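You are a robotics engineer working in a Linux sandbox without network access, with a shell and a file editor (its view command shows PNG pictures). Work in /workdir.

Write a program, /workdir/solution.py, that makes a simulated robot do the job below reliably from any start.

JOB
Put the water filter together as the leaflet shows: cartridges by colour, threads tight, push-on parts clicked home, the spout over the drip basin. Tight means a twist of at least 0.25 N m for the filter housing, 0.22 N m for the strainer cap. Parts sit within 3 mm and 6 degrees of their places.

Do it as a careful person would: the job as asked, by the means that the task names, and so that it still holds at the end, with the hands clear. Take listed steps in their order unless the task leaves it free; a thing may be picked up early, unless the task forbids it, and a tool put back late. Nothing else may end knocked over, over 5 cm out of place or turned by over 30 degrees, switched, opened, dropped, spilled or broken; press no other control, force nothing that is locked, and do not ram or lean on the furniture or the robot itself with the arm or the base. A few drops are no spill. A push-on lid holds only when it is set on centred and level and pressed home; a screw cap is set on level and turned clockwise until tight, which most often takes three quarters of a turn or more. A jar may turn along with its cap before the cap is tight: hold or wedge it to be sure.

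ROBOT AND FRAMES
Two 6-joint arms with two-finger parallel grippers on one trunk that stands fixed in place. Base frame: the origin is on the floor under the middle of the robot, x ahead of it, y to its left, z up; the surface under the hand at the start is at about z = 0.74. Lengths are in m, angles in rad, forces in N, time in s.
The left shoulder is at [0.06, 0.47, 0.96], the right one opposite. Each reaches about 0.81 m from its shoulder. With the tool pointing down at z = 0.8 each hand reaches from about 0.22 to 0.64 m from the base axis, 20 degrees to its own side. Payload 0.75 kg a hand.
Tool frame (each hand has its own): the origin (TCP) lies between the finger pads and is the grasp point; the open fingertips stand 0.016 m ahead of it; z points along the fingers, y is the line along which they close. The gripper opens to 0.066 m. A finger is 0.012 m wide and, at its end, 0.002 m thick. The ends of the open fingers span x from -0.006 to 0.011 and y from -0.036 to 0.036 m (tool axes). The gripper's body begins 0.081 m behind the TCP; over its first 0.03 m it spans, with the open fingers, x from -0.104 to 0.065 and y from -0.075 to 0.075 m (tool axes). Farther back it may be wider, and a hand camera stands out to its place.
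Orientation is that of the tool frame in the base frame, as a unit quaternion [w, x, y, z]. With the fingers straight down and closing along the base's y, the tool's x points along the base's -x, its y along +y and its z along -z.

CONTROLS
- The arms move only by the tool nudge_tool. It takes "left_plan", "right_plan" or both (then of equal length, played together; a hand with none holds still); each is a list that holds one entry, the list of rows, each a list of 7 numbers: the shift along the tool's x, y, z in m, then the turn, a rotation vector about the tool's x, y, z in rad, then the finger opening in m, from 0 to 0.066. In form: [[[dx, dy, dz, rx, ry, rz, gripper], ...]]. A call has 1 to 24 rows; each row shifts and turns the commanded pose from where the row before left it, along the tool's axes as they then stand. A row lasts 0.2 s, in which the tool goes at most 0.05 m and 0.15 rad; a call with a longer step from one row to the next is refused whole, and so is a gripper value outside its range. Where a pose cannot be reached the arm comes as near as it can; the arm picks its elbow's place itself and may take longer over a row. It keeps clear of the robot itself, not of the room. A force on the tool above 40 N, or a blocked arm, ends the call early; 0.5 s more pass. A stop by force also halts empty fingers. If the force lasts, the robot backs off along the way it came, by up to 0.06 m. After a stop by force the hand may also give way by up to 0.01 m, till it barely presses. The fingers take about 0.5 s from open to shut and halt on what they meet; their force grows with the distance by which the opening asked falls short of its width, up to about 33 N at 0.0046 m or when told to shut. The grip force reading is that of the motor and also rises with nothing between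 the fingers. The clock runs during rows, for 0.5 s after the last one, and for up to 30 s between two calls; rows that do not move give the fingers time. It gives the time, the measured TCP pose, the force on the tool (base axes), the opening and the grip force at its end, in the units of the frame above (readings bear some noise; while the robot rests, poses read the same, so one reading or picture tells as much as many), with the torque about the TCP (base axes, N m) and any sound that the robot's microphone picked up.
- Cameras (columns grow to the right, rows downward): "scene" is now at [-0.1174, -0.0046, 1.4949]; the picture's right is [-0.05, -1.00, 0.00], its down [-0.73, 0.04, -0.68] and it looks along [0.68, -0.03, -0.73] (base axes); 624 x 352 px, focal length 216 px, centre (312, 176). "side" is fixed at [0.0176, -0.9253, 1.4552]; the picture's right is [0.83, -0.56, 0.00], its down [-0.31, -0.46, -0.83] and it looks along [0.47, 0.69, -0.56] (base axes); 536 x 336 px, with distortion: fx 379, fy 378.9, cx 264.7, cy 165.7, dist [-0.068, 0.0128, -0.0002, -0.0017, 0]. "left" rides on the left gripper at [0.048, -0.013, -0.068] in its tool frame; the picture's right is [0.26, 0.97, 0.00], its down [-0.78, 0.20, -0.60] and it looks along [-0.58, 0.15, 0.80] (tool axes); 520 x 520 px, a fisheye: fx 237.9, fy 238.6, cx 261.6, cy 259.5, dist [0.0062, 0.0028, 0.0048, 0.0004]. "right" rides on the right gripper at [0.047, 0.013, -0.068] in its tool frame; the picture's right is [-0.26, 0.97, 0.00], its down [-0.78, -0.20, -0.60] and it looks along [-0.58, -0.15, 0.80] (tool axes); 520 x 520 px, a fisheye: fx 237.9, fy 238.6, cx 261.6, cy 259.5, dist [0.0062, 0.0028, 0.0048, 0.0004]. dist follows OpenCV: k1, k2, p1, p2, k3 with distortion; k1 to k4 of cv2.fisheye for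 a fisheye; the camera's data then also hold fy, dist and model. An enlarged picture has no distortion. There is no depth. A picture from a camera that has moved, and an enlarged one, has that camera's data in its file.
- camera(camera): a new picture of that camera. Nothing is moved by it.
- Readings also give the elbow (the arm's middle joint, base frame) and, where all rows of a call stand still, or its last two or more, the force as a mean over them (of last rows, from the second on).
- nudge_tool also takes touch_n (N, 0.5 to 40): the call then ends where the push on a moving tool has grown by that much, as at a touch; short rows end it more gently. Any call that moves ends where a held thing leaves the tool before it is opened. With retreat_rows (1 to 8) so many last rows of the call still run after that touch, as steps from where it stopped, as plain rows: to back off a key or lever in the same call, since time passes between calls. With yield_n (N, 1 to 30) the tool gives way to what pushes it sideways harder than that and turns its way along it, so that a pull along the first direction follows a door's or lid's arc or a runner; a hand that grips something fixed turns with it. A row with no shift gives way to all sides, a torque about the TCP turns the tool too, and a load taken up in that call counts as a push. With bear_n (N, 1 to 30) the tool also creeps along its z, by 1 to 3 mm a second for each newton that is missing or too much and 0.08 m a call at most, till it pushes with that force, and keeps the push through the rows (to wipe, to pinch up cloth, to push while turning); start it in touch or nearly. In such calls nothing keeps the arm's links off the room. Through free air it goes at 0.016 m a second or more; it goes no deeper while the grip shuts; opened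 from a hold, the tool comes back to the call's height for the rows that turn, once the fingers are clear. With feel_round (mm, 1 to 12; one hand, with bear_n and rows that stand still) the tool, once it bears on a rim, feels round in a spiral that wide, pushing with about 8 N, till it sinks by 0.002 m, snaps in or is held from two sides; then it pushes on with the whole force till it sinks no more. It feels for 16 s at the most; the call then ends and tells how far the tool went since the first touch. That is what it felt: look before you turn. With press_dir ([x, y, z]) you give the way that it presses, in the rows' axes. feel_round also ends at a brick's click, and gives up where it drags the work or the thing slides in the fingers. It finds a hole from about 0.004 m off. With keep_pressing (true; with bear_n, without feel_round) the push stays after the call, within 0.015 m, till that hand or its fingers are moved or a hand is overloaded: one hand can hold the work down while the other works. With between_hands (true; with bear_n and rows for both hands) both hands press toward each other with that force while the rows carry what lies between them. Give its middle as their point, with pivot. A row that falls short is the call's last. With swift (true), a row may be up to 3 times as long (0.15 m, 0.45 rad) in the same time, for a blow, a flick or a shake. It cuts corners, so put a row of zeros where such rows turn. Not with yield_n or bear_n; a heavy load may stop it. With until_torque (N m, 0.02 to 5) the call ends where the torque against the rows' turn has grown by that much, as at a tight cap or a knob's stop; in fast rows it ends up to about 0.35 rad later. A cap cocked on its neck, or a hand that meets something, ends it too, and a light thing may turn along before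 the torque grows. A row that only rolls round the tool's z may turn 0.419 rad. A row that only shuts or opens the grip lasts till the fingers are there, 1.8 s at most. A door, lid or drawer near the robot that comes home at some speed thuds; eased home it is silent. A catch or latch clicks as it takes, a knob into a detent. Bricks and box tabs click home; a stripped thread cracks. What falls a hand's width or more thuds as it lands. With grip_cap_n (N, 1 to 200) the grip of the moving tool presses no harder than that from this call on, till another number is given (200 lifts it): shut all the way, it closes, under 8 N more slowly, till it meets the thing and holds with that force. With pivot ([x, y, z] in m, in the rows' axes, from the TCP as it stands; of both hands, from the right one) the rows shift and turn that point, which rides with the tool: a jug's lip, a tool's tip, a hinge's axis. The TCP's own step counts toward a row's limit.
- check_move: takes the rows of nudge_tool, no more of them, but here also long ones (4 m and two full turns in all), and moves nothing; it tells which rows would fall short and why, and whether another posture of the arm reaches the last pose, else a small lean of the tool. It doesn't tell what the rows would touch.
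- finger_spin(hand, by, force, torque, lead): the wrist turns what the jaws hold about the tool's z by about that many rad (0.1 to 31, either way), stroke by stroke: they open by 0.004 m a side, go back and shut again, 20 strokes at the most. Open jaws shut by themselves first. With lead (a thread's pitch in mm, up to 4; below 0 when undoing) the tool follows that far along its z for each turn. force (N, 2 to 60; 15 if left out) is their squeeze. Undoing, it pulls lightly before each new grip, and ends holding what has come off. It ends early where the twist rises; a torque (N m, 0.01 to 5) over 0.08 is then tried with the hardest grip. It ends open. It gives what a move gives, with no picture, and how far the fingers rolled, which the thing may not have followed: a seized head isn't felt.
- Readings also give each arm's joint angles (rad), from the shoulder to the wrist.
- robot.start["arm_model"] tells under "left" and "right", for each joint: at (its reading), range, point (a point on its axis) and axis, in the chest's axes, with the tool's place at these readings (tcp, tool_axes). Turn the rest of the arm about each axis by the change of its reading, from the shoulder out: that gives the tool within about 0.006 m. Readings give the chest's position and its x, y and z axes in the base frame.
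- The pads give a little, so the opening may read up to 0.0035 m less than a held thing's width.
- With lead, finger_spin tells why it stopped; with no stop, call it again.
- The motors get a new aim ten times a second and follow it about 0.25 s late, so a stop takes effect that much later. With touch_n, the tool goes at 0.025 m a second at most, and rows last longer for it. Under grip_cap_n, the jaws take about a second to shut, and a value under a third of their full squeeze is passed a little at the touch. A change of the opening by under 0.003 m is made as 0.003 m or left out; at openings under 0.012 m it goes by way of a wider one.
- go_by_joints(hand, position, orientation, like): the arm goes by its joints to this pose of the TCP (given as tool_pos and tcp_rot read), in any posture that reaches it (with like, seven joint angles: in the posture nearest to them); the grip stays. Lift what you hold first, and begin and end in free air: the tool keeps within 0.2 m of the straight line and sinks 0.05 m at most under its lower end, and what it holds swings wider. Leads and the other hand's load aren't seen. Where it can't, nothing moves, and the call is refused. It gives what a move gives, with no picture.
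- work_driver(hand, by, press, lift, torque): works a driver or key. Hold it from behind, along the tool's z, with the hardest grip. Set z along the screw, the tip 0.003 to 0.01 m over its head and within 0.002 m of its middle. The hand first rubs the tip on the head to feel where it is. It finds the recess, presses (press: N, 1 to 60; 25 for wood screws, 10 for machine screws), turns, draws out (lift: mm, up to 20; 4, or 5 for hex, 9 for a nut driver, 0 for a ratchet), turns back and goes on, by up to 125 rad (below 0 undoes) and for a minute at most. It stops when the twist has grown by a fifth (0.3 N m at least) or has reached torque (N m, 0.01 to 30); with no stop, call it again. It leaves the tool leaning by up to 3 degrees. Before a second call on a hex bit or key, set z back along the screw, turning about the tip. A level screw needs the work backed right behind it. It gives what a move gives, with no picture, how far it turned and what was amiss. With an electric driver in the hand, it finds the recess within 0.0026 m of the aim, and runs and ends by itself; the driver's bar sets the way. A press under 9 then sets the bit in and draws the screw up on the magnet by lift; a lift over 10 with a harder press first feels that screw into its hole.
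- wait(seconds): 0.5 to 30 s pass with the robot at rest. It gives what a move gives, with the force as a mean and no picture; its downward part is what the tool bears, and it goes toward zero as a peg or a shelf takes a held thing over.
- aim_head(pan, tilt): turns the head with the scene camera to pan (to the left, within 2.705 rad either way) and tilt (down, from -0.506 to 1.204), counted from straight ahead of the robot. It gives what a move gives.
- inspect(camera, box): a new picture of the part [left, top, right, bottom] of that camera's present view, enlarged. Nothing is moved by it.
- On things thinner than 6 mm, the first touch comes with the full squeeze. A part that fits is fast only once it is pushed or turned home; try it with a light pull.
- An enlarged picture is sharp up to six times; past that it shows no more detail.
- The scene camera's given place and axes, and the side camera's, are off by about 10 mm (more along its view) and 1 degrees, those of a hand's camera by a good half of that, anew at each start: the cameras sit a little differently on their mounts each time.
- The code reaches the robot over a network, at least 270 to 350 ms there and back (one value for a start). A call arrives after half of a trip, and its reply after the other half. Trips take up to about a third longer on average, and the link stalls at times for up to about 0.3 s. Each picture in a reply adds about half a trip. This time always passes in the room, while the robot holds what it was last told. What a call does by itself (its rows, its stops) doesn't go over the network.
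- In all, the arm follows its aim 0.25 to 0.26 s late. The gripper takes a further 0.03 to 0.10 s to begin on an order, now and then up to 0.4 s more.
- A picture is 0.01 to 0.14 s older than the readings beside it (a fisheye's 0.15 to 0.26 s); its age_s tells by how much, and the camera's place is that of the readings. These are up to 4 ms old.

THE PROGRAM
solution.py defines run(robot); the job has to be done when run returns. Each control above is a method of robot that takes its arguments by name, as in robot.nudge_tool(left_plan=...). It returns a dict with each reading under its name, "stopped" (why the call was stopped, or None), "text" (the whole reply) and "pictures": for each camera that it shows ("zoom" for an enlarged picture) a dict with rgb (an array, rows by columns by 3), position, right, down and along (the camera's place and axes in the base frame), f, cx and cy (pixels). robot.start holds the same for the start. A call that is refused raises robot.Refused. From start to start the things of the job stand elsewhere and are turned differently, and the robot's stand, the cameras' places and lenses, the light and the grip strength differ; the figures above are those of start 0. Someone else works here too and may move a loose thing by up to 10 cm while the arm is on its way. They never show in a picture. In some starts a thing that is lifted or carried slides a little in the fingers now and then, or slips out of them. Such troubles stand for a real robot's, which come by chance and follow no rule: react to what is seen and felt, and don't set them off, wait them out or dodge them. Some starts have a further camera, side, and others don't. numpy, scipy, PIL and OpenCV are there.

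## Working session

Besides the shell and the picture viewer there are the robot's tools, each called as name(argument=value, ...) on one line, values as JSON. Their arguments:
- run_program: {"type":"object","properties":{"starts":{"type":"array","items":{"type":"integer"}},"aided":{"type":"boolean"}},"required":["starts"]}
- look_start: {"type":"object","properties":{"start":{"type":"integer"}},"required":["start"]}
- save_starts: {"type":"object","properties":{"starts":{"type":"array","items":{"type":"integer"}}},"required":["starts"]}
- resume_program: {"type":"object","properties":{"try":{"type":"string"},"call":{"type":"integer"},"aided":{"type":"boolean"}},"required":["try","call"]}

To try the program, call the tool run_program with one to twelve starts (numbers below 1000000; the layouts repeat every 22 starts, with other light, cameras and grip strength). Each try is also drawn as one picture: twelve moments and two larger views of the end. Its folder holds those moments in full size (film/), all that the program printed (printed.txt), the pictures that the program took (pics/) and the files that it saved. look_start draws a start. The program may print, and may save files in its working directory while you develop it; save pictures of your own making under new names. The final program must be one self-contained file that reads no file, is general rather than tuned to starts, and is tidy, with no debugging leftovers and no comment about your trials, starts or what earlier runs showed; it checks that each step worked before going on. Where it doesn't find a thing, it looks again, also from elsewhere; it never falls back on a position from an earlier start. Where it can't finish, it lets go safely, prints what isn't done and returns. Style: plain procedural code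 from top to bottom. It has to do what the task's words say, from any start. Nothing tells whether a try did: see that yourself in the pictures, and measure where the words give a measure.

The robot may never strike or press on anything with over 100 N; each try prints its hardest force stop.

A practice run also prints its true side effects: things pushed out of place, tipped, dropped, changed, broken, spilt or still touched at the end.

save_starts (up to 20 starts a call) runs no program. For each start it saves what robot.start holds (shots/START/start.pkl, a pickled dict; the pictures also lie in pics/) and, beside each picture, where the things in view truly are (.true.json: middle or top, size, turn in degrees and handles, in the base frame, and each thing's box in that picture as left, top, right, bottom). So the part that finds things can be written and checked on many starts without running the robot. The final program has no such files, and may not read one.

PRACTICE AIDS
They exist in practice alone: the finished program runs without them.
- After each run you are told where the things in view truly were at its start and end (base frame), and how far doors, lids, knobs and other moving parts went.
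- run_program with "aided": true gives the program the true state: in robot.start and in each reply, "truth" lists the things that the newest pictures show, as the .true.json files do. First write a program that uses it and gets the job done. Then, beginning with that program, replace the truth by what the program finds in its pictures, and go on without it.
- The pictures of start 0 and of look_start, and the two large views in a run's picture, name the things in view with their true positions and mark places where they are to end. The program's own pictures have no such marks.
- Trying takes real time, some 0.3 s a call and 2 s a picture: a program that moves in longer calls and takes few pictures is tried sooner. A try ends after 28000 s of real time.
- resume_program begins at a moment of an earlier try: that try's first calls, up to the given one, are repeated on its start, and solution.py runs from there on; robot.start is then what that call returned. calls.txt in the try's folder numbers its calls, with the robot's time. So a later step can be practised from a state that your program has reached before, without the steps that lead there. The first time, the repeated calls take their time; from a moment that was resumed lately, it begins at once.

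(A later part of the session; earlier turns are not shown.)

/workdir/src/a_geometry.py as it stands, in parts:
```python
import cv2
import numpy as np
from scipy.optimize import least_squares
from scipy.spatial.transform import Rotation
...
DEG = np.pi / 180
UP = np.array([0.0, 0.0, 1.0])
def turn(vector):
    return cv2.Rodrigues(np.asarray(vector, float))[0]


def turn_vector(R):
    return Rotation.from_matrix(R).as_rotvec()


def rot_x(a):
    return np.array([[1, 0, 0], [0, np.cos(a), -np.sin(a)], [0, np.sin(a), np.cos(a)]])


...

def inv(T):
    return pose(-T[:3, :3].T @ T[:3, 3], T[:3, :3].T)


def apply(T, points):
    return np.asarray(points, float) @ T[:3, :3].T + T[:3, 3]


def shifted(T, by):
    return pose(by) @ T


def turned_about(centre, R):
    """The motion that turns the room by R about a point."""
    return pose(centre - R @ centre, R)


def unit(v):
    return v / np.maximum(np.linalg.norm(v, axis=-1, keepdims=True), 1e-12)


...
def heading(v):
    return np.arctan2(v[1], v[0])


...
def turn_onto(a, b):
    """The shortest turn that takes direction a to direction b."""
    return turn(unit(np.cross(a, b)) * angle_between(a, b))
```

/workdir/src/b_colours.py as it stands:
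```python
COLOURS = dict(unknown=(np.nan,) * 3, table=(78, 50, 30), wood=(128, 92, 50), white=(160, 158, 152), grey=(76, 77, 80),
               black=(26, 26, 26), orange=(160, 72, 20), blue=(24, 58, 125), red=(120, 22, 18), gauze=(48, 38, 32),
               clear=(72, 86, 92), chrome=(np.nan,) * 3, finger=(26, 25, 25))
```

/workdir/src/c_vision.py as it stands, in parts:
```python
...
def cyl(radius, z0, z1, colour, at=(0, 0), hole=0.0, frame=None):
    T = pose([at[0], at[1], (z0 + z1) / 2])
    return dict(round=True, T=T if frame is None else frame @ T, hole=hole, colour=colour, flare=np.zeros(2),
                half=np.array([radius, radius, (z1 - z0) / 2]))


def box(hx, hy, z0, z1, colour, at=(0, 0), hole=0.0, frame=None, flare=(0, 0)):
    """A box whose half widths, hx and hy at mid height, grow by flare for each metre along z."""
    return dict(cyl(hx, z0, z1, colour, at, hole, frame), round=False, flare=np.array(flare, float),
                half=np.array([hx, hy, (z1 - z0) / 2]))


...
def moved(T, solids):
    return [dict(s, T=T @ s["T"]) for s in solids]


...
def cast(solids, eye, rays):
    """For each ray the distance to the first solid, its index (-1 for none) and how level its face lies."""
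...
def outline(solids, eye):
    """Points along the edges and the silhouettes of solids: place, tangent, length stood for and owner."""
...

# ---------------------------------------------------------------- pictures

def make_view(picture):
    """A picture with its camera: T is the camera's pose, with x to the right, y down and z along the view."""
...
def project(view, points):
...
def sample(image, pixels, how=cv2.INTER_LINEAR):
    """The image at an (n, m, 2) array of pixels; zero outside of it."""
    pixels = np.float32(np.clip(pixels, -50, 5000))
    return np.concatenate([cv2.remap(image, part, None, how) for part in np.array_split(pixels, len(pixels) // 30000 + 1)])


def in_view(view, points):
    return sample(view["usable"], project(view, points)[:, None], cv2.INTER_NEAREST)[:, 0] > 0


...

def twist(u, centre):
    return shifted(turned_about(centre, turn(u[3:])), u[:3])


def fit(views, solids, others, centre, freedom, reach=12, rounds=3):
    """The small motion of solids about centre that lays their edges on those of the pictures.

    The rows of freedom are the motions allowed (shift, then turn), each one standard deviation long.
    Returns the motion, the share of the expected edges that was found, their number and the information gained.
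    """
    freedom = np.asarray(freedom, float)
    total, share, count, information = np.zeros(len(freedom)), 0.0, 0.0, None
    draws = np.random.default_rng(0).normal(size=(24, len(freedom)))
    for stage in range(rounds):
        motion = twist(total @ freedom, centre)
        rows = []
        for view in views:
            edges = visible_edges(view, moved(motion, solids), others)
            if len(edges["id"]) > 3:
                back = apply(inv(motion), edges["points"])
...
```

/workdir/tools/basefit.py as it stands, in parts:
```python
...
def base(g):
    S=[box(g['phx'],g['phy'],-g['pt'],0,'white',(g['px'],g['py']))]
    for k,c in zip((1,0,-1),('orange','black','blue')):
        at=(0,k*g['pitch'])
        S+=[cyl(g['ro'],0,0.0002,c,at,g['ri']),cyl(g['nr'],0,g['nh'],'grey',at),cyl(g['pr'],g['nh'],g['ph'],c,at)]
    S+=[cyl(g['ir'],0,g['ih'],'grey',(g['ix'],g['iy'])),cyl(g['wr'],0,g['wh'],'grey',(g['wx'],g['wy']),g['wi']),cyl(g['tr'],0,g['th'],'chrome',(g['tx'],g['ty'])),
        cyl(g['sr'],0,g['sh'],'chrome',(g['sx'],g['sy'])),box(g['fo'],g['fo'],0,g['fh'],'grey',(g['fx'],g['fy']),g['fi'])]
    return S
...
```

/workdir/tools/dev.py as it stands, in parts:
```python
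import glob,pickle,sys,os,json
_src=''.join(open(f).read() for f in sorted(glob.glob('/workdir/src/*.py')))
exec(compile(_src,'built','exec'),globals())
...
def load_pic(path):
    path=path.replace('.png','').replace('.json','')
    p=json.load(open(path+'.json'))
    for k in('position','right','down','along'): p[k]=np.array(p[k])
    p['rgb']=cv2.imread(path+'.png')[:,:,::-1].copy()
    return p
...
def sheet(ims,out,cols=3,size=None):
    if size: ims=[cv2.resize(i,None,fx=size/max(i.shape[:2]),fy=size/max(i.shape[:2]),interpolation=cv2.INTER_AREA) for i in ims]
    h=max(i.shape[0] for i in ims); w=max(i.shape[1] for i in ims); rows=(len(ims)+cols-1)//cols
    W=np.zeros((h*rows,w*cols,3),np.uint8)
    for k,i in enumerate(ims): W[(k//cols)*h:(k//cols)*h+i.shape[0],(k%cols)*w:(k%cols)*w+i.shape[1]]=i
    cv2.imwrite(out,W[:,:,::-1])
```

```bash
cd /workdir; python3 - <<'E'
s=open('src/c_vision.py').read()
i=s.index('# ---------------------------------------------------------------- pictures')
open('src/b_solids.py','w').write(s[:i]); open('src/d_pictures.py','w').write(s[i:])
g=open('src/a_geometry.py').read()
a=g.index('def rot_x'); b=g.index('def inv(T)')
g=g[:a]+'''def rot(axis, angle):
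    R = np.zeros(np.shape(angle) + (3, 3))
    i, j = (axis + 1) % 3, (axis + 2) % 3
    R[..., axis, axis] = 1
    R[..., i, i] = R[..., j, j] = np.cos(angle)
    R[..., j, i], R[..., i, j] = np.sin(angle), -np.sin(angle)
    return R


def rot_x(angle):
    return rot(0, angle)


def rot_y(angle):
    return rot(1, angle)


def rot_z(angle):
    return rot(2, angle)


def pose(p=(0, 0, 0), R=np.eye(3)):
    T = np.zeros(np.broadcast_shapes(np.shape(p)[:-1], R.shape[:-2]) + (4, 4))
    T[..., :3, :3], T[..., :3, 3], T[..., 3, 3] = R, p, 1
    return T


'''+g[b:]
g=g.replace('''    return pose(-T[:3, :3].T @ T[:3, 3], T[:3, :3].T)''','''    return np.linalg.inv(T)''')
g=g.replace('''    return np.asarray(points, float) @ T[:3, :3].T + T[:3, 3]''','''    """Points carried by a pose, or by each of a stack of poses."""
    return np.asarray(points, float) @ np.swapaxes(T[..., :3, :3], -1, -2) + (T[:3, 3] if T.ndim == 2 else T[:, None, :3, 3])''')
g=g.replace('''    return np.arctan2(v[1], v[0])''','''    return np.arctan2(v[..., 1], v[..., 0])''')
g=g.rstrip()+'''


def twist(u, centre):
    """The motion that shifts by u[:3] and turns by the rotation vector u[3:] about centre."""
    return shifted(turned_about(centre, turn(u[3:])), u[:3])


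def difference(goal, T):
    """The shift and the turn that take pose T to the goal."""
    return np.append(goal[:3, 3] - T[:3, 3], turn_vector(goal[:3, :3] @ T[:3, :3].T))


def levelled(T):
    """The pose with its z axis set straight up."""
    return pose(T[:3, 3], turn_onto(T[:3, 2], UP) @ T[:3, :3])


'''
open('src/a_geometry.py','w').write(g)
p=open('src/d_pictures.py').read()
p=p.replace('''def twist(u, centre):
    return shifted(turned_about(centre, turn(u[3:])), u[:3])


''','')
open('src/d_pictures.py','w').write(p)
b=open('src/b_solids.py').read()
b=b.rstrip()+'''


def distance_to(solids, points):
    """How far points lie outside the nearest of the solids, whose holes count as filled."""
    nearest = np.full(points.shape[:-1], np.inf)
    for s in solids:
        p = abs((points - s["T"][:3, 3]) @ s["T"][:3, :3])
        over = np.stack([np.hypot(p[..., 0], p[..., 1]), p[..., 2]], -1) - s["half"][1:] if s["round"] else p - s["half"]
        nearest = np.minimum(nearest, np.linalg.norm(np.maximum(over, 0), axis=-1) + np.minimum(over.max(-1), 0))
    return nearest


'''
open('src/b_solids.py','w').write(b)
E
rm src/c_vision.py src/b_colours.py
cat > src/c_things.py <<'E'
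# ---------------------------------------------------------------- the things of the job

COLOURS = dict(unknown=(np.nan,) * 3, chrome=(np.nan,) * 3, table=(78, 50, 30), wood=(128, 92, 50), white=(160, 158, 152),
               grey=(76, 77, 80), black=(26, 26, 26), orange=(160, 72, 20), blue=(24, 58, 125), red=(120, 22, 18),
               gauze=(48, 38, 32), clear=(72, 86, 92), carbon=(42, 42, 42), slotted=(85, 86, 88), finger=(26, 25, 25))

TABLE_TOP = 0.74
PLATE_TOP = 0.768
TABLE = [box(0.4, 0.85, 0.70, TABLE_TOP - 0.002, "table", (0.6, 0))]

# The base's own frame lies on its plate under the middle neck, x away from the robot and y to the left.
NECKS = [(0, 0.0855), (0, 0), (0, -0.0855)]
INLET, WELL, STEM, OUTLET, FRAME = (-0.0865, 0.1057), (-0.0865, 0.0252), (-0.0865, -0.0855), (0.0177, -0.1811), (-0.0699, -0.1814)
BASE = [box(0.0792, 0.1783, TABLE_TOP - PLATE_TOP, 0, "white", (-0.0353, -0.0467)),
        cyl(0.0045, 0, 0.0153, "grey", INLET), cyl(0.0124, 0, 0.0216, "grey", WELL, 0.0088),
        cyl(0.0035, 0, 0.0128, "chrome", STEM), cyl(0.0065, 0, 0.0187, "chrome", OUTLET),
        box(0.0334, 0.0334, 0, 0.0035, "grey", FRAME, 0.0299)]
for neck, colour in zip(NECKS, ("orange", "black", "blue")):
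    BASE += [cyl(0.0359, 0, 0.0002, colour, neck, 0.0309), cyl(0.0232, 0, 0.0135, "grey", neck),
             cyl(0.0058, 0.0135, 0.0331, colour, neck)]

PORT = pose([0, 0, 0.009], rot_y(np.pi / 2))
SHAPES = dict(
    ring=[cyl(0.029, -0.002, 0.002, "black", hole=0.0243)],
    housing=[cyl(0.029, -0.065, -0.0504, "white", hole=0.0241), cyl(0.0275, -0.0504, 0.0396, "clear", hole=0.0241),
             cyl(0.0285, 0.0396, 0.0443, "white"), cyl(0.019, 0.0443, 0.065, "white")],
    gauze=[cyl(0.008, 0.006, 0.0165, "red"), cyl(0.0075, -0.0165, 0.006, "gauze")],
    cap=[cyl(0.0175, -0.014, 0.0135, "grey")],
    knob=[cyl(0.016, -0.011, 0.011, "blue")],
    elbow=[cyl(0.011, -0.018, 0, "white", hole=0.005), cyl(0.0095, 0, 0.0172, "white"),
           cyl(0.008, 0, 0.0176, "white", frame=PORT), cyl(0.0064, 0.0176, 0.0206, "blue", frame=PORT)],
    basin=[box(0.029, 0.029, -0.01, 0.01, "grey", hole=0.0261), box(0.028, 0.028, -0.01, 0.001, "grey", hole=0.022),
           box(0.028, 0.028, -0.01, -0.007, "grey")],
    grid=[box(0.025, 0.025, -0.0105, -0.008, "slotted"), cyl(0.006, -0.008, 0.0105, "chrome")])
for name, ends, middle in (("sediment", "orange", "white"), ("carbon", "black", "carbon"), ("membrane", "blue", "white")):
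    SHAPES[name] = [cyl(0.018, -0.044, -0.023, ends), cyl(0.0173, -0.023, 0.029, middle), cyl(0.018, 0.029, 0.044, ends)]

# ---------------------------------------------------------------- the hand

FINGER_X, FINGER_END, WIDE_OPEN = 0.0033, 0.016, 0.066
DOWNWARD = np.diag([-1.0, 1.0, -1.0])


def fingertips(gap):
    return [box(0.0096, 0.0002, 0, 0.028, "finger", flare=(0.318, 0),
                frame=pose([FINGER_X, side * gap / 2, FINGER_END], rot_x(np.pi + side * 0.08))) for side in (1, -1)]


def fingers(gap):
    """What the fingers hide from the hand's camera."""
    return fingertips(gap) + [box(0.022, 0.0105, 0.018, 0.09, "unknown", flare=(0.32, 0.24),
                                  frame=pose([FINGER_X, side * gap / 2, FINGER_END], rot_x(np.pi + side * 0.27)))
                              for side in (1, -1)]


def hand_balls(gap):
    """Balls (x, y, z, radius) that stand for the hand in the tool's frame: the fingers first, then the rest."""
    finger = [(0.0145, 0.004, 0.0015), (0.009, 0.005, 0.0025), (0.002, 0.006, 0.0037), (-0.007, 0.007, 0.0052),
              (-0.018, 0.009, 0.007), (-0.031, 0.011, 0.01), (-0.046, 0.012, 0.014), (-0.064, 0.012, 0.015)]
    balls = [(FINGER_X + a * x, b * (gap / 2 + r), z, r) for z, x, r in finger for a in (-1, 1) for b in (-1, 1)]
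    balls += [(x, y, -0.09, 0.016) for x in (-0.01, 0.01) for y in (-0.062, -0.03, 0, 0.03, 0.062)]
    balls += [(0.053, y, -0.081, 0.013) for y in (-0.013, 0.013)] + [(-0.08, y, -0.117, 0.026) for y in (-0.01, 0.01)]
    balls += [(-0.045, 0, -0.11, 0.025), (0, 0, -0.125, 0.04), (0, 0, -0.165, 0.036), (0, 0, -0.2, 0.04)]
    return np.array(balls)


E
cat > src/e_arm.py <<'E'
# ---------------------------------------------------------------- the arms' geometry

SIDE = dict(left=-1, right=1)
UPPER_ARM, FOREARM, HAND_LENGTH = np.array([0.05955, 0, 0.3]), 0.3, 0.1998
ARMS = {}


def shoulder(hand):
    return np.array([0.06, -0.47 * SIDE[hand], 0.96])


def chain(hand, angles):
    """For joint angles (any stack of six): the tool's pose, a point on each joint's axis and these axes."""
    a = np.moveaxis(np.asarray(angles), -1, 0)
    waist = rot_z(a[0])
    fore = waist @ rot_y(a[1] + a[2])
    rolled = fore @ rot_z(a[3])
    R = rolled @ rot_y(a[4]) @ rot_z(a[5])
    elbow = shoulder(hand) + waist @ rot_y(a[1]) @ UPPER_ARM
    wrist = elbow + FOREARM * fore[..., 2]
    root = 0 * elbow + shoulder(hand)
    axes = [waist[..., 2], waist[..., 1], waist[..., 1], fore[..., 2], rolled[..., 1], R[..., 2]]
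    return pose(wrist + HAND_LENGTH * R[..., 2], R), np.stack([root, root, elbow] + 3 * [wrist], -2), np.stack(axes, -2)


def solve_chain(hand, T):
    """The joint angles, elbow up and wrist bent down, for tool poses; nan where out of reach."""
    w = T[..., :3, 3] - HAND_LENGTH * T[..., :3, 2] - shoulder(hand)
    upper, crook = np.linalg.norm(UPPER_ARM), np.arctan2(UPPER_ARM[0], UPPER_ARM[2])
    cosine = (np.sum(w * w, -1) - upper ** 2 - FOREARM ** 2) / (2 * upper * FOREARM)
    bend = np.arccos(np.where(abs(cosine) <= 1, cosine, np.nan))
    raised = np.arctan2(np.hypot(w[..., 0], w[..., 1]), w[..., 2]) - crook
    raised = raised - np.arctan2(FOREARM * np.sin(bend), upper + FOREARM * np.cos(bend))
    M = np.swapaxes(rot_z(heading(w)) @ rot_y(raised + bend + crook), -1, -2) @ T[..., :3, :3]
    return np.stack([heading(w), raised, bend + crook, heading(M[..., 2]), np.arccos(np.clip(M[..., 2, 2], -1, 1)),
                     np.arctan2(M[..., 2, 1], -M[..., 2, 0])], -1)


def jacobian(hand, angles, point):
    """How each joint shifts a point of the tool and turns the tool."""
    _, points, axes = chain(hand, angles)
    return np.hstack([np.cross(axes, point - points), axes]).T


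def loads(hand, angles):
    """The torque of the arm's own weight about each joint."""
    T, points, axes = chain(hand, angles)
    masses = [(1, 8, 0.35 * points[..., 1, :] + 0.65 * points[..., 2, :]), (2, 8, (points[..., 2, :] + points[..., 3, :]) / 2),
              (5, 7, T[..., :3, 3] + T[..., :3, :3] @ [-0.012, 0, -0.105])]
    return sum(weight * np.cross(axes, centre[..., None, :] - points)[..., 2] * -(np.arange(6) <= last).astype(float)
               for last, weight, centre in masses)


# An arm's faults: six joint offsets, six sags under load, the shift of its stand and the turn of its camera.
FAULT_USUAL = np.concatenate([np.zeros(6), [0, 0, 0, -0.01, -0.015, 0], np.zeros(6)])
FAULT_SPREAD = np.concatenate([[0.04, 0.02, 0.02, 0.05, 0.05, 0.05], [1e-6, 0.001, 0.002, 0.01, 0.01, 0.01], [0.012] * 3, [0.008] * 3])


def true_pose(hand, angles, faults=None):
    """Where the tool really is when the joints read these angles."""
    faults = ARMS[hand]["faults"] if faults is None else faults
    return shifted(chain(hand, angles + faults[:6] + faults[6:12] * loads(hand, angles))[0], faults[12:15])


def angles_for(hand, T):
    """What the joints have to read for the tool to be really at T."""
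    faults = ARMS[hand]["faults"]
    angles = solve_chain(hand, shifted(T, -faults[12:15]))
    return angles - faults[:6] - faults[6:12] * loads(hand, angles - faults[:6])


def tool(hand):
    return true_pose(hand, ARMS[hand]["angles"])


def mount(hand, faults=None):
    """The camera's pose in the tool's frame. Its turn is reckoned about the fingertips, whose place in the picture is known."""
    faults = ARMS[hand]["faults"] if faults is None else faults
    return turned_about(np.array([FINGER_X, 0, FINGER_END]), turn(faults[15:])) @ ARMS[hand]["mount"]


def learn_faults(hand):
    """Fits the arm's faults to all places from which its camera has seen the base."""
    arm = ARMS[hand]
    angles, cameras, weights = [np.array(column) for column in zip(*arm["sightings"])]

    def misfit(u):
        faults = FAULT_USUAL + u * FAULT_SPREAD
        off = cameras @ inv(true_pose(hand, angles, faults) @ mount(hand, faults))
        shift = np.einsum("nij,nj->ni", off[:, :3], cameras[:, :, 3]) - cameras[:, :3, 3]
        return np.append(np.einsum("nij,nj->ni", weights, np.hstack([shift, turn_vector(off[:, :3, :3])])), u)

    best = least_squares(misfit, (arm["faults"] - FAULT_USUAL) / FAULT_SPREAD, loss="soft_l1", f_scale=2)
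    arm["faults"] = FAULT_USUAL + best.x * FAULT_SPREAD
    return best.fun[:6 * len(angles)].reshape(-1, 6)


# ---------------------------------------------------------------- moving the arms

DROOP = np.array([0, 0.0031, 0.0027, 0, 0.008, 0])
PLAY = np.array([0.004, 0.007, 0.007, 0.002, 0.0015, 0.003])
PLAY_PER_LOAD = np.array([0, 0.0008, 0, 0, 0, 0])


def quaternion_pose(p, q):
    return pose(p, Rotation.from_quat(np.roll(q, -1)).as_matrix())


def note_readings(reply):
    for hand, arm in ARMS.items():
        arm["read"] = quaternion_pose(reply[hand + "_tool_pos"], reply[hand + "_tcp_rot"])
        told = np.array(reply[hand + "_joint angles"])[[0, 1, 3, 4, 5, 6]] * ([1, 1, 1, 1, 1, 1] if hand == "right" else [-1, 1, 1, -1, 1, -1])
        arm["angles"] = told + joint_step(hand, told, arm["read"])
        arm["gap"] = reply[hand + "_finger_gap"]
        arm["wrench"] = np.append(reply.get(hand + "_mean force", reply[hand + "_ft_force"]), reply[hand + "_torque"])


def joint_step(hand, angles, T):
    """The small change of the angles that brings the chain's tool to T."""
    now = chain(hand, angles)[0]
    scale = np.array([1, 1, 1, 0.15, 0.15, 0.15])
    J = jacobian(hand, angles, now[:3, 3]) * scale[:, None]
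    return np.linalg.solve(J.T @ J + 1e-4 * np.eye(6), J.T @ (difference(T, now) * scale))


def meet_arms(robot):
    for hand in SIDE:
        ARMS[hand] = dict(faults=FAULT_USUAL, sightings=[], way=np.zeros(6), opening=WIDE_OPEN, holds=None)
    note_readings(robot.start)
    for hand, arm in ARMS.items():
        arm["aim"] = arm["angles"].copy()
        arm["told_mount"] = arm["mount"] = inv(arm["read"]) @ make_view(robot.start["pictures"][hand])["T"]


def lag(hand, angles, way):
    """How far the joints come to rest from their aim: they droop, and friction holds them back on their way."""
    load = loads(hand, angles)
    return DROOP * load - way * (PLAY + PLAY_PER_LOAD * abs(load))


def send(robot, hand, aims, **options):
    """Commands the joint angles aims, one row for each (more where the step is too long), and notes the readings."""
    arm, rows = ARMS[hand], []
    before = chain(hand, arm["aim"])[0]
    for T in chain(hand, np.array(aims))[0]:
        step = inv(before) @ T
        turned = turn_vector(step[:3, :3])
        count = int(max(np.linalg.norm(step[:3, 3]) / 0.048, np.linalg.norm(turned) / 0.145)) + 1
        rows += [[*(turn(-turned * k / count) @ step[:3, 3] / count), *(turned / count), arm["opening"]] for k in range(count)]
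        before = T
    for first in range(0, len(rows), 24):
        reply = robot.nudge_tool(**{hand + "_plan": [np.array(rows[first:first + 24]).tolist()]}, **options)
        note_readings(reply)
        if reply["stopped"]:
            break
    arm["aim"] = np.array(aims[-1])
    if reply["stopped"]:
        arm["aim"], arm["way"] = arm["angles"].copy(), np.zeros(6)
    return reply


def follow(robot, hand, path, rest=1, **options):
    """Takes the joints through the angles of path, one row for each, with their lag allowed for."""
    arm, aims = ARMS[hand], []
    turning_point, aim, before = arm["angles"], arm["aim"], arm["angles"]
    for angles in path:
        going = abs(angles - turning_point) > 0.0007
        arm["way"] = np.where(going, np.sign(angles - turning_point), arm["way"])
        turning_point = np.where(going, angles, turning_point)
        aims.append(angles - lag(hand, angles, arm["way"]))
    return send(robot, hand, aims + aims[-1:] * rest, **options)


def creep(robot, hand, step):
    """Moves the joints by a small step from where they are, taking up the play of those that turn round."""
    arm = ARMS[hand]
    way = np.where(step != 0, np.sign(step), arm["way"])
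    aim = arm["aim"] + step + 0.9 * (lag(hand, arm["angles"], arm["way"]) - lag(hand, arm["angles"], way))
    arm["way"] = way
    return send(robot, hand, [aim, aim])


def trim(robot, hand, goal, point, within=(0.0003, 0.001, 0.6 * DEG), tries=5):
    """Trims the tool towards goal till a point that rides with it is right sideways, in height and in tilt."""
    arm = ARMS[hand]
    scale = 1 / np.repeat(within, [2, 1, 3])
    for attempt in range(tries + 1):
        now = tool(hand) @ pose(point)
        error = difference(goal @ pose(point), now) * scale
        if attempt == tries or max(np.hypot(*error[:2]), abs(error[2]), np.linalg.norm(error[3:])) < 1:
            break
        J = jacobian(hand, arm["angles"], now[:3, 3]) * scale[:, None]
        options = []
        for moving in itertools.product((False, True), repeat=6):
            step = np.linalg.solve((J * moving).T @ (J * moving) + np.eye(6) / 0.02 ** 2, (J * moving).T @ error)
            doubt = np.where(step * arm["way"] > 0, 0.0003, 0.15 * PLAY + 0.0003) * moving
            options.append((np.sum((error - J @ step) ** 2) + np.sum((J * doubt) ** 2), step))
        step = min(options, key=lambda option: option[0])[1]
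        if not step.any():
            break
        creep(robot, hand, step)
    return error / scale


def set_opening(robot, hand, opening, **options):
    ARMS[hand]["opening"] = float(np.clip(opening, 0, WIDE_OPEN))
    send(robot, hand, [ARMS[hand]["aim"]] * 2, **options)


def joint_line(hand, start, end, pace=1.0):
    """Angles from start to end, one for each row, setting off and arriving gently."""
    poses = chain(hand, np.linspace(start, end, 9))[0]
    steps = inv(poses[:-1]) @ poses[1:]
    rows = 8 * max(np.linalg.norm(steps[:, :3, 3], axis=1).max() / 0.042, np.linalg.norm(turn_vector(steps[:, :3, :3]), axis=1).max() / 0.12,
                   abs(end - start).max() / 1.2) / pace
    speed = np.minimum(1, np.minimum(np.arange(1, int(rows) + 4), np.arange(int(rows) + 3, 0, -1)) / 2.5)
    return start + (end - start) * (np.cumsum(speed) / speed.sum())[:, None]


def straight_line(start, end, stride):
    """Poses from start to end, one for each row."""
    step = difference(end, start)
    count = int(max(np.linalg.norm(step[:3]), 0.3 * np.linalg.norm(step[3:])) / stride) + 1
    return np.array([twist(step * k / count, start[:3, 3]) @ start for k in range(1, count + 1)])


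def slide(robot, hand, goal, stride=0.012, **options):
    """Moves the tool straight to goal."""
    path = angles_for(hand, straight_line(tool(hand), goal, stride))
    return follow(robot, hand, path[~np.isnan(path).any(1)], **options)


# ---------------------------------------------------------------- the hands' cameras


def hand_view(hand, picture):
    view = make_view(picture)
    read = view["T"] @ inv(ARMS[hand]["told_mount"])
    view["angles"] = ARMS[hand]["angles"] + joint_step(hand, ARMS[hand]["angles"], read)
    view["tool"] = true_pose(hand, view["angles"])
    view["T"] = view["tool"] @ mount(hand)
    return view


def look(robot, hand):
    ARMS[hand]["view"] = hand_view(hand, robot.camera(camera=hand)["pictures"][hand])
    return ARMS[hand]["view"]


def look_closely(robot, hand, points):
    """An enlarged picture from a hand's camera that shows these points."""
    pixels = project(dict(ARMS[hand]["lens"], T=tool(hand) @ mount(hand)), points)
    low, high = pixels.min(0), pixels.max(0)
    half = np.clip((high - low).max() / 2 + 12, 45, 150)
    middle = np.clip((low + high) / 2, half + 1, 519 - half)
    reply = robot.inspect(camera=hand, box=np.append(middle - half, middle + half).tolist())
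    return hand_view(hand, reply["pictures"]["zoom"])


E
sed -i 's/^import cv2/import itertools\n\nimport cv2/' src/a_geometry.py
python3 - <<'E'
s=open('/workdir/src/e_arm.py').read()
s=s.replace('''        arm["told_mount"] = arm["mount"] = inv(arm["read"]) @ make_view(robot.start["pictures"][hand])["T"]''','''        arm["lens"] = make_view(robot.start["pictures"][hand])
        arm["told_mount"] = arm["mount"] = inv(arm["read"]) @ arm["lens"]["T"]''')
s=s.replace('''    turning_point, aim, before = arm["angles"], arm["aim"], arm["angles"]''','''    turning_point = arm["angles"]''')
open('/workdir/src/e_arm.py','w').write(s)
E
cat > tools/build.py <<'E'
import glob,sys
s=''.join(open(f).read().rstrip()+'\n\n\n' for f in sorted(glob.glob('/workdir/src/*.py'))+sys.argv[1:]).rstrip()+'\n'
compile(s,'solution','exec'); open('/workdir/solution.py','w').write(s); print(len(s.splitlines()),'lines')
E
sed -i "s/_src=''.join(open(f).read() for/_src=''.join(open(f).read()+'\\\\n' for/" tools/dev.py
cat > /tmp/a.py <<'E'
exec(open('/workdir/tools/dev.py').read())
class R: start=pickle.load(open('shots/0/start.pkl','rb'))
meet_arms(R)
for h in ARMS:
    a=ARMS[h]; print(a['angles'],solve_chain(h,a['read']),difference(a['read'],chain(h,a['angles'])[0])*1e3, loads(h,a['angles']))
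    print(a['told_mount'])
for d in (0.4,0.68):
  T=pose([0.06+d,-0.47,0.8],rot_y(-0.6)@DOWNWARD); q=angles_for('right',T); print(q,loads('right',q),difference(T,true_pose('right',q)),lag('right',q,1),lag('right',q,-1))
print(joint_line('right',ARMS['right']['angles'],q).shape)
print(R.start.keys()); print({k:v for k,v in R.start['pictures']['left'].items() if k!='rgb'})
E
python3 /tmp/a.py; ls runs/005_start0 runs/006_start0; grep -i -m5 "stop\|command" runs/00*/printed.txt | cut -c1-400 | head
```

```text
[-0.8735  0.1221  1.4195 -0.0004  1.6212 -0.8715] [-0.8735  0.1221  1.4195 -0.0004  1.6212 -0.8715] [-0.      0.0001 -0.0002 -0.0017  0.0012  0.0022] [ 0.      5.2708  3.3386 -0.064   0.04    0.0013]
[[ 0.2571 -0.7751 -0.5772  0.0471]
 [ 0.9664  0.2052  0.1549 -0.0123]
 [-0.0016 -0.5977  0.8018 -0.0676]
 [ 0.      0.      0.      1.    ]]
[ 1.0566  0.2859  1.1814 -0.0012  1.6967  1.0504] [ 1.0566  0.2859  1.1813 -0.0012  1.6967  1.0504] [-0.0001  0.0006  0.0004 -0.0114 -0.0037 -0.0052] [ 0.      6.1722  3.3093  0.0733  0.0269 -0.0017]
[[-0.255  -0.7766 -0.5761  0.0485]
 [ 0.9669 -0.206  -0.1503  0.0119]
 [-0.002  -0.5954  0.8034 -0.068 ]
 [ 0.      0.      0.      1.    ]]
[0.     0.2988 2.3499 3.1416 0.1004 3.1416] [ 0.      4.9357  2.0024  0.     -0.4407  0.    ] [ 0.      0.      0.      0.     -0.0001 -0.    ] [-0.004   0.0044 -0.0016 -0.002  -0.005  -0.003 ] [ 0.004   0.0262  0.0124  0.002  -0.002   0.003 ]
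[0.     1.0107 0.9142 0.     0.6233 0.    ] [0.     9.3091 3.5359 0.     0.4407 0.    ] [ 0.      0.      0.      0.     -0.0001  0.    ] [-0.004   0.0144  0.0025 -0.002   0.002  -0.003 ] [0.004  0.0433 0.0165 0.002  0.005  0.003 ]
(21, 6)
dict_keys(['stopped', 'text', 'clock', 'left_tool_pos', 'left_tcp_rot', 'left_ft_force', 'left_torque', 'left_finger_gap', 'left_grasp_force', 'left_joint angles', 'left_elbow', 'right_tool_pos', 'right_tcp_rot', 'right_ft_force', 'right_torque', 'right_finger_gap', 'right_grasp_force', 'right_joint angles', 'right_elbow', 'chest position', 'chest axes', 'head pan, tilt', 'pictures', 'arm_model'])
{'position': array([0.265 , 0.1567, 1.1275]), 'right': array([-0.255 ,  0.9668,  0.0207]), 'down': array([0.7838, 0.1941, 0.5899]), 'along': array([ 0.5663,  0.1666, -0.8071]), 'f': 237.9, 'cx': 261.6, 'cy': 259.5, 'fy': 238.6, 'dist': array([0.0062, 0.0028, 0.0048, 0.0004]), 'model': 'fisheye', 'age_s': 0.171}
runs/005_start0:
calls.txt
film
film.png
pics
printed.txt
solution.py

runs/006_start0:
calls.txt
film
film.png
fr.pkl
pics
printed.txt
solution.py
runs/003_start0/printed.txt:head pan, tilt: [-0.051, 0.824] dict_keys([]) dict_keys(['stopped', 'text', 'clock', 'left_tool_pos', 'left_tcp_rot', 'left_ft_force', 'left_mean force', 'left_torque', 'left_finger_gap', 'left_grasp_force', 'left_joint angles', 'left_elbow', 'right_tool_pos', 'right_tcp_rot', 'right_ft_force', 'right_mean force', 'right_torque', 'right_finger_gap', 'right_grasp_force',
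runs/007_start8/printed.txt:left cmd [0.44 0.1  1.12] err mm [-17.8 -39.  -71.9] deg [ 29.  -75.3 -84.2] F [-6.0, 8.0, -3.0] stopped in row 4 (right hand): the force on the tool passed its limit at 40 N (the readings are from after the stop) (hand on the other arm); the commanded pose is now the measured one []
```

```bash
cd /workdir; cat > /tmp/a.py <<'E'
exec(open('/workdir/tools/dev.py').read())
# colour statistics: table vs white plate / parts for each camera and start
def lg(c): c=np.log(np.asarray(c,float)+4); return np.array([c.mean(),c[0]-c[1],c[1]-c[2]])
rows=[]
for s in range(40):
    d=pickle.load(open(f'shots/{s}/start.pkl','rb'))
    for cam in ('scene','left','right'):
        v=make_view(d['pictures'][cam]); g=np.stack(np.meshgrid(np.arange(.28,.8,.01),np.arange(-.6,.6,.01),[0.74]),-1).reshape(-1,3)
        g=g[in_view(v,g)]; c=sample(v['image'],project(v,g)[:,None])[:,0]; L=np.log(c+4)
        brown=(L[:,0]-L[:,1]>0.15)&(L[:,0]-L[:,2]>0.4)
        t=np.median(c[brown],0); br=c[(c.mean(1)>1.8*t.mean())&(L[:,0]-L[:,2]<0.45)]; w=np.percentile(br,70,axis=0)
        rows.append((cam,s,t,w,brown.mean()))
for cam in ('scene','left','right'):
    T=np.array([lg(r[2]) for r in rows if r[0]==cam]); W=np.array([lg(r[3]) for r in rows if r[0]==cam])
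    print(cam,'table',T.mean(0),T.std(0),T.min(0),T.max(0),'\n   white',W.mean(0),W.std(0),'\n   diff',(W-T).mean(0),(W-T).std(0),(W-T).min(0),(W-T).max(0))
for r in rows[:30:3]: print(r)
for f in sorted(glob.glob('runs/004_start1/pics/0*_zoom.png')):
    c=np.float32(load_pic(f)['rgb']).reshape(-1,3); L=np.log(c+4); brown=(L[:,0]-L[:,1]>0.15)&(L[:,0]-L[:,2]>0.4); print(np.median(c[brown],0),np.percentile(c,99.5,axis=0))
E
python3 /tmp/a.py
```

```text
scene table [3.9831 0.3408 0.3536] [0.0859 0.039  0.0365] [3.8141 0.2472 0.2581] [4.1661 0.4615 0.4341] 
   white [5.0729 0.0185 0.0283] [0.0787 0.037  0.0327] 
   diff [ 1.0898 -0.3224 -0.3252] [0.0192 0.0053 0.0067] [ 1.0217 -0.3347 -0.3387] [ 1.1256 -0.3105 -0.3093]
left table [4.1369 0.3361 0.3558] [0.1341 0.0305 0.0315] [3.8411 0.2126 0.2809] [4.4353 0.3928 0.4167] 
   white [5.2063 0.0136 0.0283] [0.1129 0.0291 0.0275] 
   diff [ 1.0695 -0.3225 -0.3276] [0.0316 0.0079 0.0125] [ 0.986  -0.3383 -0.3561] [ 1.1132 -0.3093 -0.3029]
right table [4.2394 0.3417 0.3538] [0.1293 0.0369 0.0366] [3.9218 0.2619 0.2994] [4.4644 0.4543 0.4285] 
   white [5.3012 0.018  0.0299] [0.1169 0.033  0.0296] 
   diff [ 1.0618 -0.3236 -0.324 ] [0.028  0.0072 0.0109] [ 0.985  -0.3434 -0.3472] [ 1.1231 -0.3063 -0.3058]
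('scene', 0, array([67.5467, 47.789 , 31.8689], dtype=float32), array([147.7551, 148.4429, 143.2255], dtype=float32), np.float64(0.6604166666666667))
('scene', 1, array([84.9732, 59.041 , 38.0578], dtype=float32), array([188.0502, 183.806 , 170.5202], dtype=float32), np.float64(0.7158653846153846))
('scene', 2, array([86.2177, 52.8651, 32.8393], dtype=float32), array([184.8394, 160.8837, 145.308 ], dtype=float32), np.float64(0.6588141025641026))
('scene', 3, array([70.7457, 48.7074, 30.8088], dtype=float32), array([161.3772, 155.884 , 143.4364], dtype=float32), np.float64(0.6605769230769231))
('scene', 4, array([76.9152, 50.2923, 33.0296], dtype=float32), array([172.2296, 159.905 , 151.6971], dtype=float32), np.float64(0.6237179487179487))
('scene', 5, array([78.4046, 55.2964, 38.0705], dtype=float32), array([172.9802, 171.9788, 168.9814], dtype=float32), np.float64(0.6272435897435897))
('scene', 6, array([60.2935, 42.724 , 28.3118], dtype=float32), array([140.9792, 139.7224, 132.3897], dtype=float32), np.float64(0.6083333333333333))
('scene', 7, array([66.5274, 45.2907, 31.6712], dtype=float32), array([149.9259, 145.656 , 145.261 ], dtype=float32), np.float64(0.60625))
('scene', 8, array([67.1669, 46.098 , 30.9866], dtype=float32), array([151.441 , 147.5861, 142.8662], dtype=float32), np.float64(0.6538461538461539))
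('scene', 9, array([72.1481, 49.2923, 33.7162], dtype=float32), array([156.0952, 150.6834, 146.9052], dtype=float32), np.float64(0.56875))
[83. 58. 38.] [218. 212. 198.]
[69. 48. 30.] [205. 200. 187.]
[75. 52. 33.] [217. 211. 196.]
[86. 59. 38.] [211. 207. 194.]
[80. 55. 35.] [219. 215. 201.]
[87. 60. 37.] [210. 206. 192.]
```

```bash
cd /workdir; cat > src/f_find.py <<'E'
# ---------------------------------------------------------------- finding things by their colours

CLASSES = [name for name in COLOURS if name not in ("unknown", "chrome")]


def colour_space(rgb):
    logs = np.log(np.float32(rgb) + 6)
    return np.stack([logs.mean(-1), logs[..., 0] - logs[..., 1], logs[..., 1] - logs[..., 2]], -1)


def classify(view):
    """Adds to a view how well each pixel fits each class of colour. The table gives the white balance."""
    image = cv2.GaussianBlur(view["image"], (0, 0), 0.8)
    pixels = image[view["usable"] > 0][::7]
    tones = colour_space(pixels)
    brown = pixels[(abs(tones[:, 1] - 0.33) < 0.2) & (abs(tones[:, 2] - 0.33) < 0.2)]
    if len(brown) > 0.08 * len(pixels):
        gain = COLOURS["table"] / np.median(brown, 0)
    else:
        gain = COLOURS["white"] / np.percentile(pixels, 80, 0)
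    tones = colour_space(image * gain)
    fits = []
    for name in CLASSES:
        off = tones - colour_space(COLOURS[name])
        fits.append(np.exp(-0.5 * (off[..., 0] / np.where(off[..., 0] > 0, 0.25, 0.4)) ** 2
                           - 0.5 * (off[..., 1] ** 2 + off[..., 2] ** 2) / (0.11 + 0.12 * np.ptp(COLOURS[name]) / 130) ** 2))
    fits = np.stack(fits, -1)
    view["fits"] = np.float32(fits / (fits.max(-1, keepdims=True) + 0.01))
    view["open"] = view["usable"].copy()
    return view


def template(solids, eye, size=26):
    """Points on the visible faces of solids and just beside them: place, class, sign and weight."""
    centre = np.mean([s["T"][:3, 3] for s in solids], 0)
    R = turn_onto(UP, unit(centre - eye))
    corners = (outline(solids, eye)[0] - eye) @ R
    low, high = (corners[:, :2] / corners[:, 2:]).min(0), (corners[:, :2] / corners[:, 2:]).max(0)
    pitch = np.sqrt(np.prod(high - low)) / size
    grid = np.stack(np.meshgrid(*[np.arange(a - 2 * pitch, b + 2.5 * pitch, pitch) for a, b in zip(low, high)], [1.0]), -1)[:, :, 0]
    rays = unit(grid.reshape(-1, 3)) @ R.T
    depth, index, _ = cast(solids, eye, rays)
    away, (rows, columns) = distance_transform_edt((index < 0).reshape(grid.shape[:2]), return_indices=True)
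    away, nearest = away.ravel(), (rows * grid.shape[1] + columns).ravel()
    kinds = np.array([CLASSES.index(s["colour"]) if s["colour"] in CLASSES else -1 for s in solids])[index[nearest]]
    keep = (kinds >= 0) & ((away == 0) | (abs(away - 2) < 0.5))
    kinds, inside = kinds[keep], away[keep] == 0
    weight = np.where(inside, np.bincount(kinds, inside)[kinds].clip(1) ** -0.5, 1.0)
    weight = np.where(inside, 0.65 * weight / weight[inside].sum(), 0.35 / max((~inside).sum(), 1))
    return eye + rays[keep] * depth[nearest][keep, None], kinds, inside, weight


def agreement(view, pattern, shifts):
    """How well a template fits a view, from 0 to 1, at each of some shifts. What is hidden counts as undecided."""
    points, kinds, inside, weight = pattern
    pixels = np.rint(project(view, points + shifts[:, None])).astype(int)
    columns, rows = pixels[..., 0].clip(0, view["open"].shape[1] - 1), pixels[..., 1].clip(0, view["open"].shape[0] - 1)
    fits = view["fits"][rows, columns, kinds]
    return np.where(view["open"][rows, columns] > 0, np.where(inside, fits, 1 - fits), np.where(inside, 0.35, 0.7)) @ weight / weight.sum()


def search(view, solids, poses, spread, step):
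    """The best fit of solids among these poses, each shifted over the table by up to spread: score and pose."""
    ticks = np.linspace(-spread, spread, 2 * int(spread / step) + 1)
    shifts = np.stack(np.meshgrid(ticks, ticks, [0.0]), -1).reshape(-1, 3)
    best = (0.0, poses[0])
    for T in poses:
        pattern = template(moved(T, solids), view["T"][:3, 3])
        few = np.random.default_rng(0).choice(len(pattern[3]), 24, p=pattern[3] / pattern[3].sum())
        likely = shifts[np.argsort(-agreement(view, [column[few] for column in pattern[:3]] + [np.ones(24)], shifts))[:20]]
        scores = agreement(view, pattern, likely)
        if scores.max() > best[0]:
            best = (scores.max(), shifted(T, likely[scores.argmax()]))
    return best


E
sed -i 's/^from scipy.optimize import least_squares/from scipy.ndimage import distance_transform_edt\nfrom scipy.optimize import least_squares/' src/a_geometry.py
sed -i 's/table=(78, 50, 30), wood=(128, 92, 50), white=(160, 158, 152)/table=(76, 52, 34), wood=(128, 92, 50), white=(168, 164, 159)/' src/c_things.py
cat > /tmp/a.py <<'E'
exec(open('/workdir/tools/dev.py').read())
import time
for f in ['runs/004_start1/pics/004_scene','runs/004_start2/pics/004_scene']:
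    t=time.time(); v=classify(make_view(load_pic(f))); t1=time.time()
    r=[search(v,BASE,[pose([x,y,PLATE_TOP],rot_z(a*DEG)) for a in range(-15,16,5)],0.08,0.008) for x in(0.5,0.65) for y in(-0.15,0,0.15)]
    print([round(x[0],2) for x in r],t1-t,time.time()-t1); print(max(r,key=lambda x:x[0])[1][:3,3])
ims=[]
pal=np.array([COLOURS[c] for c in CLASSES])
for f in sorted(glob.glob('runs/004_start2/pics/0*_zoom.png'))[:3]:
    v=classify(make_view(load_pic(f))); ims+=[np.uint8(np.clip(v['image']*1.4,0,255)),np.uint8(np.clip(pal[v['fits'].argmax(2)]*1.4,0,255))]
sheet(ims,'view/a.png',2)
E
python3 /tmp/a.py
```

```text
[np.float64(0.63), np.float64(0.79), np.float64(0.61), np.float64(0.64), np.float64(0.78), np.float64(0.6)] 0.0934295654296875 0.22765684127807617
[ 0.572 -0.024  0.768]
[np.float64(0.78), np.float64(0.75), np.float64(0.54), np.float64(0.72), np.float64(0.65), np.float64(0.52)] 0.06094551086425781 0.22490882873535156
[ 0.556 -0.086  0.768]
```

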